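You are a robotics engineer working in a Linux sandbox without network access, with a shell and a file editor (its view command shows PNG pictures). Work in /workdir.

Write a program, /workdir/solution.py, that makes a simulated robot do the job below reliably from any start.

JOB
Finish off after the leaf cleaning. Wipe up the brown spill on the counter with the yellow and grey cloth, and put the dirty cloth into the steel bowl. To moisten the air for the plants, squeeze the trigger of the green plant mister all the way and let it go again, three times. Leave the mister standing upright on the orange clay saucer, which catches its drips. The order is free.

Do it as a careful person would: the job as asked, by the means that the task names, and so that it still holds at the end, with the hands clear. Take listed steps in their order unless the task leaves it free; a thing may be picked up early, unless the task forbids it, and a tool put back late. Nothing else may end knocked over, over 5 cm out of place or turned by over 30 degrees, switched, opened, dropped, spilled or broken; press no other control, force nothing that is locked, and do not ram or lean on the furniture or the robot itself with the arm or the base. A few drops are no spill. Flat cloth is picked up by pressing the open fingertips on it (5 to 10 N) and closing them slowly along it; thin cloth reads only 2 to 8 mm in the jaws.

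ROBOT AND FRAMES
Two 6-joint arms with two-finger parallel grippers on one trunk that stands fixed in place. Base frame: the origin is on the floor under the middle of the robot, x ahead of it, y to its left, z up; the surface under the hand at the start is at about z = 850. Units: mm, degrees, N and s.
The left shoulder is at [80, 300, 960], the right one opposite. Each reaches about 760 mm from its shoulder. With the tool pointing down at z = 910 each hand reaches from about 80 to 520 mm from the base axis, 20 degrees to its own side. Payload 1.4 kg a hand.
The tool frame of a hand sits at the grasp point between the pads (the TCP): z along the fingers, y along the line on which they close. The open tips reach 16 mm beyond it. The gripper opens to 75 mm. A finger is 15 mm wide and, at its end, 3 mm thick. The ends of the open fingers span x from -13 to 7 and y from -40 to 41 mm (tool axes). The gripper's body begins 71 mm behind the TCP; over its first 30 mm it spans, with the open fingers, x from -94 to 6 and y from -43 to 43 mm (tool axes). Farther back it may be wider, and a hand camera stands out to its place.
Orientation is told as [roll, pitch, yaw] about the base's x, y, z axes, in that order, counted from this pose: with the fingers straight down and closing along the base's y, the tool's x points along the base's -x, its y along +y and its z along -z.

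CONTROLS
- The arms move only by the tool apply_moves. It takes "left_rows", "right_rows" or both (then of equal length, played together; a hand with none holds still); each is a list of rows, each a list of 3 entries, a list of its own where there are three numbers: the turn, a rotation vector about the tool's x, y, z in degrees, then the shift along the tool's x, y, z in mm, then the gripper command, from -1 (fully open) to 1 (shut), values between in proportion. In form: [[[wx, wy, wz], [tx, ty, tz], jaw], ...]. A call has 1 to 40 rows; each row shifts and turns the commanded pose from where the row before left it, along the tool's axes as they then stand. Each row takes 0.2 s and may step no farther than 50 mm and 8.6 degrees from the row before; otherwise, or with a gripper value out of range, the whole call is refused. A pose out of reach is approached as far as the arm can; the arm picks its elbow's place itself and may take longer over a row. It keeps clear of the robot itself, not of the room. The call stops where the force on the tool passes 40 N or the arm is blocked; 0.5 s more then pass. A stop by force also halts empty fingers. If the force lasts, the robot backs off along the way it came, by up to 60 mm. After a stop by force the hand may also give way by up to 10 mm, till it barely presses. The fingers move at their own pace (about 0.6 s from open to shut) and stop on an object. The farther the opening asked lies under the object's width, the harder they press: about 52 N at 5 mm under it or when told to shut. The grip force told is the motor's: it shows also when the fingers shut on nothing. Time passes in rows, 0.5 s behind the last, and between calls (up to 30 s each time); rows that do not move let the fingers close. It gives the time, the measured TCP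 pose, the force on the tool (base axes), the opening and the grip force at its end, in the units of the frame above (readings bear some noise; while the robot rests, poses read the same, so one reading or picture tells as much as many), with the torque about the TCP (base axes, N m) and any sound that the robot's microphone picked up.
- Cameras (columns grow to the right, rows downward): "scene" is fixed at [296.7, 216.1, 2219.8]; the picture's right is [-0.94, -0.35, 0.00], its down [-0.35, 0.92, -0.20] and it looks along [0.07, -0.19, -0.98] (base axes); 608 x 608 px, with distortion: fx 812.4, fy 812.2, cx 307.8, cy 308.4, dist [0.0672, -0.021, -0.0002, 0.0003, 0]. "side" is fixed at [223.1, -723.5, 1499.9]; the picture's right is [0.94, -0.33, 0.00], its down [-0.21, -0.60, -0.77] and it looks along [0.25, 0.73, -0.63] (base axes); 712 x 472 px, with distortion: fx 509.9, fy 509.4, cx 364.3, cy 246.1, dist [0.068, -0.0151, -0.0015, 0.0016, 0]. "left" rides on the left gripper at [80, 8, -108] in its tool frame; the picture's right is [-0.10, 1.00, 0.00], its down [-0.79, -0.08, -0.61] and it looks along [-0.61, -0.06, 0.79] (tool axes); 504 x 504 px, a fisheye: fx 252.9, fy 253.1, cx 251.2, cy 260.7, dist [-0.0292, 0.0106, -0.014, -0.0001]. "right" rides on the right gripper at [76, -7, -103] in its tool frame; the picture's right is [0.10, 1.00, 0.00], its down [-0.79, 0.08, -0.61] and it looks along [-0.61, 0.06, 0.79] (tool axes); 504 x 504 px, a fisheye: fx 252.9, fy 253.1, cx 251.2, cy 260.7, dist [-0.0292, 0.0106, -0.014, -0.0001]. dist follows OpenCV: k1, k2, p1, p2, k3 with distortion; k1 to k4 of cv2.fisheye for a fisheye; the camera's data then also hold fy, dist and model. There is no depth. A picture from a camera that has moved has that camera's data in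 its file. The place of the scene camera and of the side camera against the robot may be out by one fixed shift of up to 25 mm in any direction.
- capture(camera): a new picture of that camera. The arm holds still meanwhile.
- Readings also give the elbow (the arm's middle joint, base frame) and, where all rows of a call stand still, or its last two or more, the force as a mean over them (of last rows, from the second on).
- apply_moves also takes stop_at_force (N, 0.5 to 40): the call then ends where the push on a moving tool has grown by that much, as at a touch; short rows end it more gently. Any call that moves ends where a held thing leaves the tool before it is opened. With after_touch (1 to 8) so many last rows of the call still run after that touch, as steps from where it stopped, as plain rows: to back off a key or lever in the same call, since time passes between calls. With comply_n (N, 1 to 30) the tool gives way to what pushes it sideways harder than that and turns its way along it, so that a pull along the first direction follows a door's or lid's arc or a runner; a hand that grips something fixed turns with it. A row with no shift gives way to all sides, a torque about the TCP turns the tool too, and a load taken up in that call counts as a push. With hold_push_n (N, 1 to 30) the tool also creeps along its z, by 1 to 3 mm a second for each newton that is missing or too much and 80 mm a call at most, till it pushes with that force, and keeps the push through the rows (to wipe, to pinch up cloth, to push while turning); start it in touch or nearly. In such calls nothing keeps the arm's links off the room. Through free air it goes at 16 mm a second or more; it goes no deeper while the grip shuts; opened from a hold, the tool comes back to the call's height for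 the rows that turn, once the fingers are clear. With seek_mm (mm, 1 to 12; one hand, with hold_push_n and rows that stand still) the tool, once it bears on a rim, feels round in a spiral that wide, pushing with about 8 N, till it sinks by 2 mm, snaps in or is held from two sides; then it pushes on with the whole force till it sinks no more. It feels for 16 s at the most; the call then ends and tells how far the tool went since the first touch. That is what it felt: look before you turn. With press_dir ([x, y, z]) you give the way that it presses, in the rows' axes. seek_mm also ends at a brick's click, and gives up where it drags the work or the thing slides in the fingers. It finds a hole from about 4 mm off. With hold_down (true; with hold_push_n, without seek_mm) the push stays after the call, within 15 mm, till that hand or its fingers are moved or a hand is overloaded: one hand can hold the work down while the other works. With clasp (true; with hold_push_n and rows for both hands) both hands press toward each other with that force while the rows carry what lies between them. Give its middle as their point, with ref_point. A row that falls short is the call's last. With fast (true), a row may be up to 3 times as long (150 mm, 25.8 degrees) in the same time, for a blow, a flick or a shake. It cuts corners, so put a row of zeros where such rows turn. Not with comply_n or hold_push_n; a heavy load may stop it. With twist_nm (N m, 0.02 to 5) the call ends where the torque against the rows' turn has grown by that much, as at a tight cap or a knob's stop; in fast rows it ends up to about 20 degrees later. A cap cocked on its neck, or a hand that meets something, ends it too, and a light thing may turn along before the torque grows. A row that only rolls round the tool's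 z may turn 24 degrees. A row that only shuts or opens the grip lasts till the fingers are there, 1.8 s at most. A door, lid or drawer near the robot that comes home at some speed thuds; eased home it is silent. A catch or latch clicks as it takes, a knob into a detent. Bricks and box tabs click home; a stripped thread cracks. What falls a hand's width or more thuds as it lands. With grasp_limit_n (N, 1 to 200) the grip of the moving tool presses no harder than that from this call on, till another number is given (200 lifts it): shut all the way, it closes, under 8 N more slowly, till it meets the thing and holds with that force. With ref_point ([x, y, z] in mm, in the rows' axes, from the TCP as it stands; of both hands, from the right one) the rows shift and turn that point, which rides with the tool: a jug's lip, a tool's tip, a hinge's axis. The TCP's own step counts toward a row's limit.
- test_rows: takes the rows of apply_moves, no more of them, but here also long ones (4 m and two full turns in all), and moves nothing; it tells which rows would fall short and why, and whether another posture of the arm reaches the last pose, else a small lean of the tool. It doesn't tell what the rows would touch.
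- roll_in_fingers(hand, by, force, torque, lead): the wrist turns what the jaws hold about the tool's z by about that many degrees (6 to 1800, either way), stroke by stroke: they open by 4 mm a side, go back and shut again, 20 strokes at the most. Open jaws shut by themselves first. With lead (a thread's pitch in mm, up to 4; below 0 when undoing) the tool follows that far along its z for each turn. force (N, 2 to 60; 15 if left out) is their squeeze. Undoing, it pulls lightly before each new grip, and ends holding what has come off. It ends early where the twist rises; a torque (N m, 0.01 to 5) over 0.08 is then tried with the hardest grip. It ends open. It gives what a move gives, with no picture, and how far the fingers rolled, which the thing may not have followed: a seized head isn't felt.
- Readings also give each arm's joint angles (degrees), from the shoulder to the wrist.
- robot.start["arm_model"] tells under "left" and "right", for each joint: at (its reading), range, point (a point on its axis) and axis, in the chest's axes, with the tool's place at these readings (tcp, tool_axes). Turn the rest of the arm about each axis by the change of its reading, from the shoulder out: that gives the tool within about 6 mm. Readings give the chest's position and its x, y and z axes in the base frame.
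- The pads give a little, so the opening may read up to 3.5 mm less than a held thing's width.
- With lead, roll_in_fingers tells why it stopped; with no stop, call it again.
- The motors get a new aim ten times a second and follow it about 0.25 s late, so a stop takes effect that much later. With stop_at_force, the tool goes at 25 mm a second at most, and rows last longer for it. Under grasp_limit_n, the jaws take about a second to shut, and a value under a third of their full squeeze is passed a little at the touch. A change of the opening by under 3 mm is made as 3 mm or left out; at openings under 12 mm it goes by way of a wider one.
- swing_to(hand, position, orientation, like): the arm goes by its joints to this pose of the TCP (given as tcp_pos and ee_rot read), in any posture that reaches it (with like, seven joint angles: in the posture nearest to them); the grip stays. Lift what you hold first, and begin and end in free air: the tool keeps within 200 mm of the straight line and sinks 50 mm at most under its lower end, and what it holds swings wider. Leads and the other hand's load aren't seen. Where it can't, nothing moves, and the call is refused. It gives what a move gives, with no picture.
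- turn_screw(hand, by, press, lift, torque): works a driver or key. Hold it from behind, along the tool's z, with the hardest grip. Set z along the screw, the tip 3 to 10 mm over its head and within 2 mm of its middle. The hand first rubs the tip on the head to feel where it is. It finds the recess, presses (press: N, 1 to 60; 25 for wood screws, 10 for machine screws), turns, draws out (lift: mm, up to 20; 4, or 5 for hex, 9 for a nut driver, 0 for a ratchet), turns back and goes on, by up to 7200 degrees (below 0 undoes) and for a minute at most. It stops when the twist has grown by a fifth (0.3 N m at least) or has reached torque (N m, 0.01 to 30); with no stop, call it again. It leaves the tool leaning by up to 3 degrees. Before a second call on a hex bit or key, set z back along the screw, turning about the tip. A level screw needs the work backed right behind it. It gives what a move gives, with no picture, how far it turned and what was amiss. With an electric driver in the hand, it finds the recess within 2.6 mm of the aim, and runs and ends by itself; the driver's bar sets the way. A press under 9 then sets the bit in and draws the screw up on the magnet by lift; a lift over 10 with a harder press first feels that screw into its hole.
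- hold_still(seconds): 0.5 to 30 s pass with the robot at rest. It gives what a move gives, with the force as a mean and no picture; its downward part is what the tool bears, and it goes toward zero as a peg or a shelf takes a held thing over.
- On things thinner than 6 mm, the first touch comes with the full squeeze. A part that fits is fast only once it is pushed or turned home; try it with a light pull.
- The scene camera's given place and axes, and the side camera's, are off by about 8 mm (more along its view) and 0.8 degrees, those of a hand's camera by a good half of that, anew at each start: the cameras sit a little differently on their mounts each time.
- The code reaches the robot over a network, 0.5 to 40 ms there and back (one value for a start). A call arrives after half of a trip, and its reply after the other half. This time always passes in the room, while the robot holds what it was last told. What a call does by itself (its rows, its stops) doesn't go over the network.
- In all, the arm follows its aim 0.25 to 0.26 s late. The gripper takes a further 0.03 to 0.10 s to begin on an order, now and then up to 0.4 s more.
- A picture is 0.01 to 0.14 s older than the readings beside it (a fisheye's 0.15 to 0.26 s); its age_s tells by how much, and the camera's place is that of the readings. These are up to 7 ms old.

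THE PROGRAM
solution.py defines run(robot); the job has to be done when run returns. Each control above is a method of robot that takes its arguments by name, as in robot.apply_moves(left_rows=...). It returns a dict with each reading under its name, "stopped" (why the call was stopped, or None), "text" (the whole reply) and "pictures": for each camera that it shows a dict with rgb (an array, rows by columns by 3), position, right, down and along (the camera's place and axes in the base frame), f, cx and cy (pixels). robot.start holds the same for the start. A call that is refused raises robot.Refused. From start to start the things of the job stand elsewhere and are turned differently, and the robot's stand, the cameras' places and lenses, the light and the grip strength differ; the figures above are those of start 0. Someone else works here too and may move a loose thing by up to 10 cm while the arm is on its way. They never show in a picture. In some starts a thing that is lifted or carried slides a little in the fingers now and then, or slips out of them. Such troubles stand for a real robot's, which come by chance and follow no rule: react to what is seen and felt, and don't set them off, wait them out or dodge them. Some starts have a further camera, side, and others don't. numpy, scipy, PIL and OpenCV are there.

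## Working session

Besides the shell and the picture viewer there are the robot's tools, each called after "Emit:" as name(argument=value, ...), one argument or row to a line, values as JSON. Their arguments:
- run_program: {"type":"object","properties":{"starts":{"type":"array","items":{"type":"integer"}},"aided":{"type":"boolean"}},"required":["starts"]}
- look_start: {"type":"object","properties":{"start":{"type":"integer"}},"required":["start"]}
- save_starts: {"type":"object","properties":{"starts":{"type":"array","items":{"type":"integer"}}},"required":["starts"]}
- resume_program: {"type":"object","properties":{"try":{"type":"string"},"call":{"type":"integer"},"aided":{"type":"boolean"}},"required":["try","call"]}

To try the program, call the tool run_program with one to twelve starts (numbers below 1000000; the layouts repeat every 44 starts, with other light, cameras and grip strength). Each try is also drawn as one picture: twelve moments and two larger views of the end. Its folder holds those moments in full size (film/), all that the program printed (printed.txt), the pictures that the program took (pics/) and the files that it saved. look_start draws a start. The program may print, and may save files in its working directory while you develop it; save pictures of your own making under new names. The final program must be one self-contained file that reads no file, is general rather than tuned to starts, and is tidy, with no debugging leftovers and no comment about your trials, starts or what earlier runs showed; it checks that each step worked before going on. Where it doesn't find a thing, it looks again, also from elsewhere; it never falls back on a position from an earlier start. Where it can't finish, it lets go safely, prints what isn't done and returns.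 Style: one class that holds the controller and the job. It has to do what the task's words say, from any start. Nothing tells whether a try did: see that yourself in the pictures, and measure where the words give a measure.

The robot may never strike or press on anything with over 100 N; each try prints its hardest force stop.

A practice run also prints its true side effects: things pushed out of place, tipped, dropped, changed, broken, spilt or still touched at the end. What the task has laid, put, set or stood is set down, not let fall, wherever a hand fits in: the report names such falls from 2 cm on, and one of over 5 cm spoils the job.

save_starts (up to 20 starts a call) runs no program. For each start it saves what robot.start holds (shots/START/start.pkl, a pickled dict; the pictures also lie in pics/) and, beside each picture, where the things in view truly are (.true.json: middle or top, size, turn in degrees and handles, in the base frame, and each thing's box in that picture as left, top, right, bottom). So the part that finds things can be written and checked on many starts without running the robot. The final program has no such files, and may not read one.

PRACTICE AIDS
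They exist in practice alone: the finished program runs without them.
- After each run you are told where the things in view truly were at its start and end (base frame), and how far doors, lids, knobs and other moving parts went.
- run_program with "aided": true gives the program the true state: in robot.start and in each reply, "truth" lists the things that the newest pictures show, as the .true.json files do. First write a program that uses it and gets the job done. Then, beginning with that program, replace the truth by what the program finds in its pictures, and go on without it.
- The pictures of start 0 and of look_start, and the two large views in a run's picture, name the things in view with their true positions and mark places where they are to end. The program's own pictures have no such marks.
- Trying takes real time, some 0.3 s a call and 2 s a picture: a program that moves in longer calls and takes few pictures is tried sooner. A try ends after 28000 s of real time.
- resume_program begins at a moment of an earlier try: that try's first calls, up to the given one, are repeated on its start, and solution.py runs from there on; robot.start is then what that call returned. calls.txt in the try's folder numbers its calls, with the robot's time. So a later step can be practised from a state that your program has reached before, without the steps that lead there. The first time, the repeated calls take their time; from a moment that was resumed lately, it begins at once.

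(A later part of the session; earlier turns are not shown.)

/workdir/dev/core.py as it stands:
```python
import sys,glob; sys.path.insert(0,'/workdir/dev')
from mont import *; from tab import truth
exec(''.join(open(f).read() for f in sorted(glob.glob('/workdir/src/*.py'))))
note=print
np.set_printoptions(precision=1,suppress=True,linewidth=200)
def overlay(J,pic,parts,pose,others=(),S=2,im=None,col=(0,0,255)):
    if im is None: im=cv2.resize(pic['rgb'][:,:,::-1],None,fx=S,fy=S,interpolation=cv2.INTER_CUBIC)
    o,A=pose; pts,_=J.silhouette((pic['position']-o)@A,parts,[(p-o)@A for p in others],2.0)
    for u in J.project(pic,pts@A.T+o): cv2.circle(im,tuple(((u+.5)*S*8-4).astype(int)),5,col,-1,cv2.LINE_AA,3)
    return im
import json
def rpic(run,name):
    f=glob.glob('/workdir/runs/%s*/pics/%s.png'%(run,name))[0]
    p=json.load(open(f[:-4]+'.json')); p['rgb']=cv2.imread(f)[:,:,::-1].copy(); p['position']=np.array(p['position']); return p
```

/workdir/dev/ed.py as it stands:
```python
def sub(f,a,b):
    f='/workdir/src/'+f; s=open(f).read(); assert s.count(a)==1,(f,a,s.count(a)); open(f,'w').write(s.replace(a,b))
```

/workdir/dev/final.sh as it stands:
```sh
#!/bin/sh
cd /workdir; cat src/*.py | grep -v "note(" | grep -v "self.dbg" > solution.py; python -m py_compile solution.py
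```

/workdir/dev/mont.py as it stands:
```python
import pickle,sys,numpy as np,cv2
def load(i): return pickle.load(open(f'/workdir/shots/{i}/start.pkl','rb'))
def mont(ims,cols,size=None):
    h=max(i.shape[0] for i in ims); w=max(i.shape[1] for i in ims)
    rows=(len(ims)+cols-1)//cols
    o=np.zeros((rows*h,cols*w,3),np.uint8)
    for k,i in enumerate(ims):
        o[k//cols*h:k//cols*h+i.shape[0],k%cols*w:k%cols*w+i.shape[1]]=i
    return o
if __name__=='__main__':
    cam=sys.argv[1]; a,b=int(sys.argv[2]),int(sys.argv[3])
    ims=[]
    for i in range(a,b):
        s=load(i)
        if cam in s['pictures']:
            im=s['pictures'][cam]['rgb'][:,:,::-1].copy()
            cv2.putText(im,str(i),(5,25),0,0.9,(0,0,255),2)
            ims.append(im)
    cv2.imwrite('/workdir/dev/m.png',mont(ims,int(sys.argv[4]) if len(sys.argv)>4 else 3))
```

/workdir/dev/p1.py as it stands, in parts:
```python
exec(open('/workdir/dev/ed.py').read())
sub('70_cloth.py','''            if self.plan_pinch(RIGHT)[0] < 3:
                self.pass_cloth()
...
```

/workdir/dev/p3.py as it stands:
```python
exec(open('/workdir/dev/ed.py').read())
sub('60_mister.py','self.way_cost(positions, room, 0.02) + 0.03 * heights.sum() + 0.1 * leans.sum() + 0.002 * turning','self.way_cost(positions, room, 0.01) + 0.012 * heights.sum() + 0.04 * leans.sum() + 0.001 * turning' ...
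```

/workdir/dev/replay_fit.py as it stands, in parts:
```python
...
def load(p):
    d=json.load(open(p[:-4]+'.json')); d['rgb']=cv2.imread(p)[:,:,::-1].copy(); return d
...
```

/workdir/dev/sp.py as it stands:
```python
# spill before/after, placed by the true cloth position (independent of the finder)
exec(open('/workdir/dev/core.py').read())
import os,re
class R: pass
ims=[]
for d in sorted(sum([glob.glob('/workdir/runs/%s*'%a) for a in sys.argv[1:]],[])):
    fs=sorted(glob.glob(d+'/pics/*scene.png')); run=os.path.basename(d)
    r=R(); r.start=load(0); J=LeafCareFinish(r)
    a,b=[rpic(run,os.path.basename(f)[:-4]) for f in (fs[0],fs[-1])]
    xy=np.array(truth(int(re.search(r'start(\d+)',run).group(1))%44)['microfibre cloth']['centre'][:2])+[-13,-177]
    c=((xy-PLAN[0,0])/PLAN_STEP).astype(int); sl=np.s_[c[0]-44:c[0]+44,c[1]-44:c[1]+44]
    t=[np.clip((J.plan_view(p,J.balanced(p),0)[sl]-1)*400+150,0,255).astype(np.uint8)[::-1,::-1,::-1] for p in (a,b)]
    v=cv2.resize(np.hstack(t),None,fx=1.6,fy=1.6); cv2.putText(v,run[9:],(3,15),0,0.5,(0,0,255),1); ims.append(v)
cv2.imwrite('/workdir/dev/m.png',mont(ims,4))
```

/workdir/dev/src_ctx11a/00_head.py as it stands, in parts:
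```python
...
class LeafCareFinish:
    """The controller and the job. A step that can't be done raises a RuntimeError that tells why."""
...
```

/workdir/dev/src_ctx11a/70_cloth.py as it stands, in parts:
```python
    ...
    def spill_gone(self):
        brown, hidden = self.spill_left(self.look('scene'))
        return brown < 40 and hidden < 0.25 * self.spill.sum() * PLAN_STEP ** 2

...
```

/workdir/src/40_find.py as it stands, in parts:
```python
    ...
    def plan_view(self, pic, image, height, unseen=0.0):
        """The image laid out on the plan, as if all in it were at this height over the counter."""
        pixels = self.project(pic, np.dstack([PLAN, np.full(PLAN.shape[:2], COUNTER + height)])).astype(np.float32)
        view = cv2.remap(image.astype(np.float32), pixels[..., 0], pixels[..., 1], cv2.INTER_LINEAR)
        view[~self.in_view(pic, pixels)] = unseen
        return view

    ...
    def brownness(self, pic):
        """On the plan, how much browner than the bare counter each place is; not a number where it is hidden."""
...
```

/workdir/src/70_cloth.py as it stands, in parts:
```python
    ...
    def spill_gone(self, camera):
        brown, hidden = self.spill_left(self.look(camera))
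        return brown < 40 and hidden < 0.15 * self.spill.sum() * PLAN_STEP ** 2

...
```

Emit:
run_program(
  starts=[3150,3092,3041],
  aided=true,
)

```text
start 3150: the program ran to its end; ended at 152 s after 88 calls; force stops 0; side effects: none; picture: runs/061_start3150/film.png
truly, at the start (base frame, mm): microfibre cloth middle [457.0, 190.0, 856.0], its own corners [[582.0, 112.0, 853.0], [598.0, 179.0, 858.0], [346.0, 129.0, 859.0], [323.0, 117.0, 854.0]], 57% lying open; steel mixing bowl middle [400.0, -216.0, 912.0], turned -175.0 degrees; trigger of the mister middle [660.0, 79.0, 1030.0], turned to -0.0 degrees (shut 0.0, open 20.0); plant mister middle [660.0, 40.0, 931.0], turned -90.0 degrees; plant saucer middle [800.0, -143.0, 864.0], turned 53.0 degrees; mid-height leaf at the front of the middle plant middle [543.0, 451.0, 1011.0], turned to 0.0 degrees (shut 0.0, open 55.0); wilted leaf middle [608.0, 420.0, 975.0], turned -90.0 degrees; largest low leaf at the front of the middle plant middle [560.0, 486.0, 988.0], turned to 0.0 degrees (shut 0.0, open 55.0); mid-height leaf at the front right of the middle p middle [624.0, 410.0, 1004.0], turned to 0.3 degrees (shut 0.0, open 55.0); long leaf of the back plant middle [630.0, 280.0, 1054.0], turned to 0.4 degrees (shut 0.0, open 55.0); stalk of the mid-height leaf at the front of the m middle [595.0, 479.0, 1003.0], turned to 0.1 degrees (shut 0.0, open -45.0); stalk of the largest low leaf at the front of the  middle [602.0, 488.0, 979.0], turned to 0.0 degrees (shut 0.0, open -45.0); second largest low leaf at the front of the middle middle [578.0, 513.0, 982.0], turned to -0.0 degrees (shut 0.0, open 55.0); smallest low leaf at the front of the middle plant middle [621.0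, 470.0, 984.0], turned to 0.0 degrees (shut 0.0, open 55.0); stalk of the mid-height leaf at the front right of middle [635.0, 451.0, 989.0], turned to 0.0 degrees (shut 0.0, open -45.0); stalk of the smallest low leaf at the front of the middle [631.0, 478.0, 973.0], turned to -0.0 degrees (shut 0.0, open 45.0)
truly, at the end (base frame, mm): microfibre cloth middle [448.0, -180.0, 882.0], its own corners [[418.0, -224.0, 861.0], [417.0, -190.0, 858.0], [378.0, -150.0, 901.0], [368.0, -146.0, 900.0]], 20% lying open; steel mixing bowl middle [455.0, -180.0, 912.0], turned -175.0 degrees; trigger of the mister middle [660.0, 79.0, 1030.0], turned to -0.0 degrees (shut 0.0, open 20.0); plant mister middle [660.0, 40.0, 931.0], turned -90.0 degrees; plant saucer middle [800.0, -143.0, 864.0], turned 53.0 degrees; mid-height leaf at the front of the middle plant middle [543.0, 451.0, 1011.0], turned to 0.0 degrees (shut 0.0, open 55.0); dark leaf of the left plant middle [501.0, 563.0, 1040.0], turned to 0.8 degrees (shut 0.0, open 55.0); low leaf at the front right of the left plant middle [380.0, 609.0, 952.0], turned to 0.5 degrees (shut 0.0, open 55.0); mid-height leaf at the front right of the left pla middle [439.0, 631.0, 1027.0], turned to 0.0 degrees (shut 0.0, open 55.0); wilted leaf middle [608.0, 420.0, 975.0], turned -90.0 degrees; high leaf at the front of the middle plant middle [569.0, 521.0, 1029.0], turned to 0.1 degrees (shut 0.0, open 55.0); stalk of the mid-height leaf at the front of the m middle [595.0, 479.0, 1003.0], turned to 0.1 degrees (shut 0.0, open -45.0); mid-height leaf at the front right of the middle p middle [624.0, 410.0, 1004.0], turned to 0.3 degrees (shut 0.0, open 55.0); smaller high leaf at the front of the left plant middle [386.0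, 683.0, 1077.0], turned to 0.1 degrees (shut 0.0, open 55.0); long leaf of the back plant middle [630.0, 280.0, 1054.0], turned to 0.4 degrees (shut 0.0, open 55.0); stalk of the largest low leaf at the front of the  middle [602.0, 488.0, 979.0], turned to 0.0 degrees (shut 0.0, open -45.0)
truly, parts that move: trigger of the mister turns from 0 (shut) to 20 (open) degrees: -0 at the start, -0 to -0 on the way, -0 at the end; mid-height leaf at the front of the middle plant turns from 0 (shut) to 55 (open) degrees: 0 at the start, 0 to 0 on the way, 0 at the end; largest low leaf at the front of the middle plant turns from 0 (shut) to 55 (open) degrees: 0 at the start, 0 to 0 on the way, 0 at the end; mid-height leaf at the front right of the middle p turns from 0 (shut) to 55 (open) degrees: 0.3 at the start, 0.3 to 0.3 on the way, 0.3 at the end; long leaf of the back plant turns from 0 (shut) to 55 (open) degrees: 0.4 at the start, 0.4 to 0.4 on the way, 0.4 at the end; stalk of the mid-height leaf at the front of the m turns from 0 (shut) to -45 (open) degrees: 0.1 at the start, 0.1 to 0.1 on the way, 0.1 at the end; stalk of the largest low leaf at the front of the  turns from 0 (shut) to -45 (open) degrees: 0 at the start, 0 to 0 on the way, 0 at the end; second largest low leaf at the front of the middle turns from 0 (shut) to 55 (open) degrees: -0 at the start, -0 to -0 on the way, -0 at the end
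gone scene False (np.float64(0.0), np.float64(4656.25)) 6075.0
gone scene False (np.float64(0.0), np.float64(4662.5)) 6075.0
gone scene False (np.float64(0.0), np.float64(4668.75)) 6075.0
gone left True (np.float64(0.0), np.float64(668.75)) 6075.0
None
None

start 3092: the program ran to its end; ended at 132 s after 77 calls; force stops 0; side effects: none; picture: runs/061_start3092/film.png
truly, at the start (base frame, mm): microfibre cloth middle [457.0, 90.0, 856.0], its own corners [[582.0, 12.0, 853.0], [598.0, 79.0, 858.0], [346.0, 29.0, 859.0], [323.0, 17.0, 854.0]], 57% lying open; steel mixing bowl middle [450.0, -320.0, 912.0], turned -90.0 degrees; trigger of the mister middle [660.0, -21.0, 1030.0], turned to -0.0 degrees (shut 0.0, open 20.0); plant mister middle [660.0, -60.0, 931.0], turned -90.0 degrees; plant saucer middle [812.0, -182.0, 864.0], turned 7.0 degrees; low leaf at the front right of the left plant middle [380.0, 509.0, 952.0], turned to 0.5 degrees (shut 0.0, open 55.0); mid-height leaf at the front of the middle plant middle [543.0, 351.0, 1011.0], turned to 0.0 degrees (shut 0.0, open 55.0); dark leaf of the left plant middle [501.0, 463.0, 1040.0], turned to 0.8 degrees (shut 0.0, open 55.0); mid-height leaf at the front right of the left pla middle [439.0, 531.0, 1027.0], turned to 0.0 degrees (shut 0.0, open 55.0); largest low leaf at the front of the middle plant middle [560.0, 386.0, 988.0], turned to 0.0 degrees (shut 0.0, open 55.0); high leaf at the front of the middle plant middle [569.0, 421.0, 1029.0], turned to 0.1 degrees (shut 0.0, open 55.0); wilted leaf middle [608.0, 320.0, 975.0], turned -90.0 degrees; smaller high leaf at the front of the left plant middle [386.0, 583.0, 1077.0], turned to 0.1 degrees (shut 0.0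, open 55.0); second largest low leaf at the front of the middle middle [578.0, 413.0, 982.0], turned to -0.0 degrees (shut 0.0, open 55.0); stalk of the mid-height leaf at the front of the m middle [595.0, 379.0, 1003.0], turned to 0.1 degrees (shut 0.0, open -45.0); stalk of the largest low leaf at the front of the  middle [602.0, 388.0, 979.0], turned to 0.0 degrees (shut 0.0, open -45.0)
truly, at the end (base frame, mm): microfibre cloth middle [422.0, -315.0, 886.0], its own corners [[428.0, -343.0, 857.0], [434.0, -332.0, 865.0], [375.0, -325.0, 880.0], [416.0, -343.0, 856.0]], 17% lying open; steel mixing bowl middle [450.0, -320.0, 912.0], turned -90.0 degrees; trigger of the mister middle [660.0, -21.0, 1030.0], turned to -0.0 degrees (shut 0.0, open 20.0); plant mister middle [660.0, -60.0, 931.0], turned -90.0 degrees; plant saucer middle [812.0, -182.0, 864.0], turned 7.0 degrees; low leaf at the front right of the left plant middle [380.0, 509.0, 952.0], turned to 0.5 degrees (shut 0.0, open 55.0); mid-height leaf at the front right of the left pla middle [439.0, 531.0, 1027.0], turned to 0.0 degrees (shut 0.0, open 55.0); dark leaf of the left plant middle [501.0, 463.0, 1040.0], turned to 0.8 degrees (shut 0.0, open 55.0); smaller high leaf at the front of the left plant middle [386.0, 583.0, 1077.0], turned to 0.1 degrees (shut 0.0, open 55.0); mid-height leaf at the front of the middle plant middle [543.0, 351.0, 1011.0], turned to 0.0 degrees (shut 0.0, open 55.0); high leaf at the front of the middle plant middle [569.0, 421.0, 1029.0], turned to 0.1 degrees (shut 0.0, open 55.0); stalk of the low leaf at the front right of the le middle [472.0, 564.0, 985.0], turned to 0.2 degrees (shut 0.0, open -45.0); stalk of the mid-height leaf at the front right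 of middle [501.0, 568.0, 1014.0], turned to 0.1 degrees (shut 0.0, open -45.0); second largest low leaf at the front of the middle middle [578.0, 413.0, 982.0], turned to -0.0 degrees (shut 0.0, open 55.0); stalk of the mid-height leaf at the front of the m middle [595.0, 379.0, 1003.0], turned to 0.1 degrees (shut 0.0, open -45.0); wilted leaf middle [608.0, 320.0, 975.0], turned -90.0 degrees
truly, parts that move: trigger of the mister turns from 0 (shut) to 20 (open) degrees: -0 at the start, -0 to -0 on the way, -0 at the end; low leaf at the front right of the left plant turns from 0 (shut) to 55 (open) degrees: 0.5 at the start, 0.5 to 0.5 on the way, 0.5 at the end; mid-height leaf at the front of the middle plant turns from 0 (shut) to 55 (open) degrees: 0 at the start, 0 to 0 on the way, 0 at the end; dark leaf of the left plant turns from 0 (shut) to 55 (open) degrees: 0.8 at the start, 0.8 to 0.8 on the way, 0.8 at the end; mid-height leaf at the front right of the left pla turns from 0 (shut) to 55 (open) degrees: 0 at the start, 0 to 0 on the way, 0 at the end; largest low leaf at the front of the middle plant turns from 0 (shut) to 55 (open) degrees: 0 at the start, 0 to 0 on the way, 0 at the end; high leaf at the front of the middle plant turns from 0 (shut) to 55 (open) degrees: 0.1 at the start, 0.1 to 0.1 on the way, 0.1 at the end; smaller high leaf at the front of the left plant turns from 0 (shut) to 55 (open) degrees: 0.1 at the start, 0.1 to 0.1 on the way, 0.1 at the end
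gone scene True (np.float64(0.0), np.float64(0.0)) 5537.5
gone scene True (np.float64(0.0), np.float64(0.0)) 5537.5
gone scene True (np.float64(0.0), np.float64(0.0)) 5537.5
gone left True (np.float64(0.0), np.float64(0.0)) 5537.5
None
None

start 3041: the program ran to its end; ended at 143 s after 81 calls; force stops 0; side effects: none; picture: runs/061_start3041/film.png
truly, at the start (base frame, mm): microfibre cloth middle [457.0, 140.0, 856.0], its own corners [[582.0, 62.0, 853.0], [598.0, 129.0, 858.0], [346.0, 79.0, 859.0], [323.0, 67.0, 854.0]], 57% lying open; steel mixing bowl middle [419.0, -259.0, 912.0], turned -177.0 degrees; trigger of the mister middle [660.0, 29.0, 1030.0], turned to -0.0 degrees (shut 0.0, open 20.0); plant mister middle [660.0, -10.0, 931.0], turned -90.0 degrees; plant saucer middle [725.0, -223.0, 864.0], turned -51.0 degrees; mid-height leaf at the front of the middle plant middle [543.0, 401.0, 1011.0], turned to 0.0 degrees (shut 0.0, open 55.0); low leaf at the front right of the left plant middle [380.0, 559.0, 952.0], turned to 0.5 degrees (shut 0.0, open 55.0); dark leaf of the left plant middle [501.0, 513.0, 1040.0], turned to 0.8 degrees (shut 0.0, open 55.0); largest low leaf at the front of the middle plant middle [560.0, 436.0, 988.0], turned to 0.0 degrees (shut 0.0, open 55.0); wilted leaf middle [608.0, 370.0, 975.0], turned -90.0 degrees; mid-height leaf at the front right of the left pla middle [439.0, 581.0, 1027.0], turned to 0.0 degrees (shut 0.0, open 55.0); high leaf at the front of the middle plant middle [569.0, 471.0, 1029.0], turned to 0.1 degrees (shut 0.0, open 55.0); stalk of the mid-height leaf at the front of the m middle [595.0, 429.0, 1003.0], turned to 0.1 degrees (shut 0.0, open -45.0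); second largest low leaf at the front of the middle middle [578.0, 463.0, 982.0], turned to -0.0 degrees (shut 0.0, open 55.0); mid-height leaf at the front right of the middle p middle [624.0, 360.0, 1004.0], turned to 0.3 degrees (shut 0.0, open 55.0); long leaf of the back plant middle [630.0, 230.0, 1054.0], turned to 0.4 degrees (shut 0.0, open 55.0)
truly, at the end (base frame, mm): microfibre cloth middle [417.0, -259.0, 880.0], its own corners [[379.0, -299.0, 861.0], [419.0, -299.0, 856.0], [359.0, -238.0, 878.0], [370.0, -237.0, 856.0]], 18% lying open; steel mixing bowl middle [419.0, -259.0, 912.0], turned -177.0 degrees; trigger of the mister middle [660.0, 29.0, 1030.0], turned to -0.0 degrees (shut 0.0, open 20.0); plant mister middle [660.0, -10.0, 931.0], turned -90.0 degrees; plant saucer middle [725.0, -223.0, 864.0], turned -51.0 degrees; low leaf at the front right of the left plant middle [380.0, 559.0, 952.0], turned to 0.5 degrees (shut 0.0, open 55.0); dark leaf of the left plant middle [501.0, 513.0, 1040.0], turned to 0.8 degrees (shut 0.0, open 55.0); mid-height leaf at the front of the middle plant middle [543.0, 401.0, 1011.0], turned to 0.0 degrees (shut 0.0, open 55.0); mid-height leaf at the front right of the left pla middle [439.0, 581.0, 1027.0], turned to 0.0 degrees (shut 0.0, open 55.0); smaller high leaf at the front of the left plant middle [386.0, 633.0, 1077.0], turned to 0.1 degrees (shut 0.0, open 55.0); largest low leaf at the front of the middle plant middle [560.0, 436.0, 988.0], turned to 0.0 degrees (shut 0.0, open 55.0); high leaf at the front of the middle plant middle [569.0, 471.0, 1029.0], turned to 0.1 degrees (shut 0.0, open 55.0); second largest low leaf at the front of the middle middle [578.0, 463.0, 982.0],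 turned to -0.0 degrees (shut 0.0, open 55.0); stalk of the mid-height leaf at the front of the m middle [595.0, 429.0, 1003.0], turned to 0.1 degrees (shut 0.0, open -45.0); wilted leaf middle [608.0, 370.0, 975.0], turned -90.0 degrees; stalk of the low leaf at the front right of the le middle [472.0, 614.0, 985.0], turned to 0.2 degrees (shut 0.0, open -45.0)
truly, parts that move: trigger of the mister turns from 0 (shut) to 20 (open) degrees: -0 at the start, -0 to -0 on the way, -0 at the end; mid-height leaf at the front of the middle plant turns from 0 (shut) to 55 (open) degrees: 0 at the start, 0 to 0 on the way, 0 at the end; low leaf at the front right of the left plant turns from 0 (shut) to 55 (open) degrees: 0.5 at the start, 0.5 to 0.5 on the way, 0.5 at the end; dark leaf of the left plant turns from 0 (shut) to 55 (open) degrees: 0.8 at the start, 0.8 to 0.8 on the way, 0.8 at the end; largest low leaf at the front of the middle plant turns from 0 (shut) to 55 (open) degrees: 0 at the start, 0 to 0 on the way, 0 at the end; mid-height leaf at the front right of the left pla turns from 0 (shut) to 55 (open) degrees: 0 at the start, 0 to 0 on the way, 0 at the end; high leaf at the front of the middle plant turns from 0 (shut) to 55 (open) degrees: 0.1 at the start, 0.1 to 0.1 on the way, 0.1 at the end; stalk of the mid-height leaf at the front of the m turns from 0 (shut) to -45 (open) degrees: 0.1 at the start, 0.1 to 0.1 on the way, 0.1 at the end
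gone scene True (np.float64(0.0), np.float64(0.0)) 5268.75
gone scene True (np.float64(0.0), np.float64(0.0)) 5268.75
gone scene True (np.float64(0.0), np.float64(0.0)) 5268.75
gone left True (np.float64(12.5), np.float64(718.75)) 5268.75
None
None
```

```bash
cd /workdir && cat > dev/t.py <<'E'
exec(open('/workdir/dev/core.py').read())
import os
class R: pass
r=R(); r.start=load(0); J=LeafCareFinish(r)
nm=lambda f:os.path.basename(f)[:-4]
ims=[]
for run in ('061_start3150','061_start3041','061_start3092'):
    d='/workdir/runs/'+run
    L=[nm(f) for f in sorted(glob.glob(d+'/pics/*left.png'))]; print(L)
    for n in (L[1],L[2] if len(L)<5 else L[-2]):
        p=rpic(run,n); pv=J.plan_view(p,p['rgb'],0).astype(np.uint8); b=J.brownness(p)
        hid=np.isnan(b); pv[hid&~ndimage.binary_erosion(hid)]=(0,0,255)
        v=cv2.resize(pv[50:180,150:300][::-1,::-1,::-1],None,fx=2.2,fy=2.2); cv2.putText(v,run[9:]+' '+n,(3,15),0,0.5,(0,0,255),1); ims.append(v)
cv2.imwrite('/workdir/dev/m.png',mont(ims[0::2]+ims[1::2],3))
E
python dev/t.py
```

```text
['000_left', '013_left', '022_left', '064_left', '066_left']
['000_left', '012_left', '016_left', '062_left', '064_left']
['000_left', '012_left', '057_left', '059_left']
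```

View /workdir/dev/m.png

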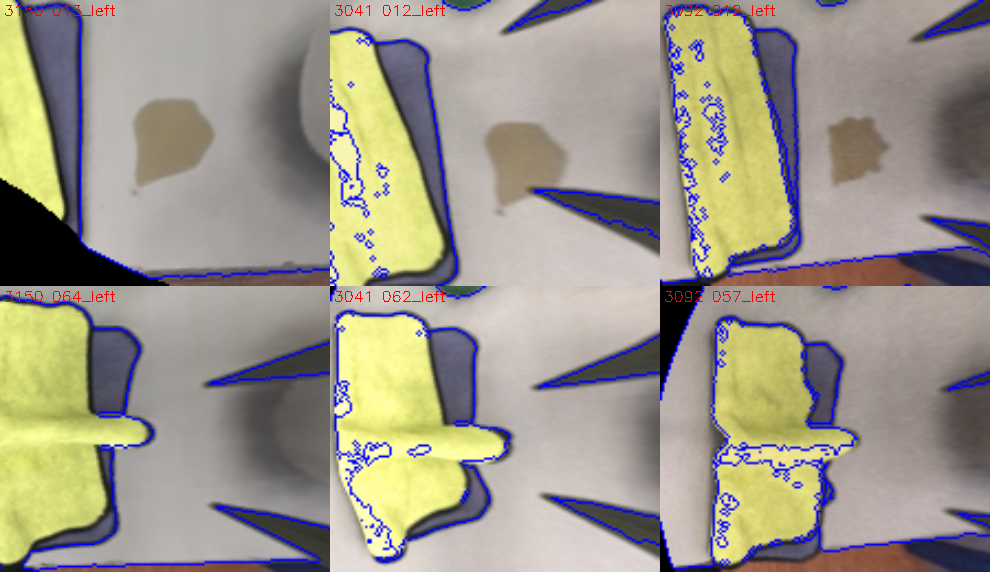

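```bash
cd /workdir && cat > /tmp/e1.py <<'E'
exec(open('/workdir/dev/ed.py').read())
sub('70_cloth.py','hidden < 0.15 *','hidden < 0.25 *')
E
python /tmp/e1.py; sh dev/final.sh && python dev/lint.py; awk 'length>120' solution.py; md5sum solution.py; rm -rf dev/src_ctx11a; cp -r src dev/src_ctx11a
```

```text
unused constants []
unused methods ['find_mister', 'find_spill', 'find_bowl', '__init__', 'find_leaves', 'find_saucer']
unknown attrs set() unread set()
f5aa4e307a331ba0a2e19b0725c113f3  solution.py
```

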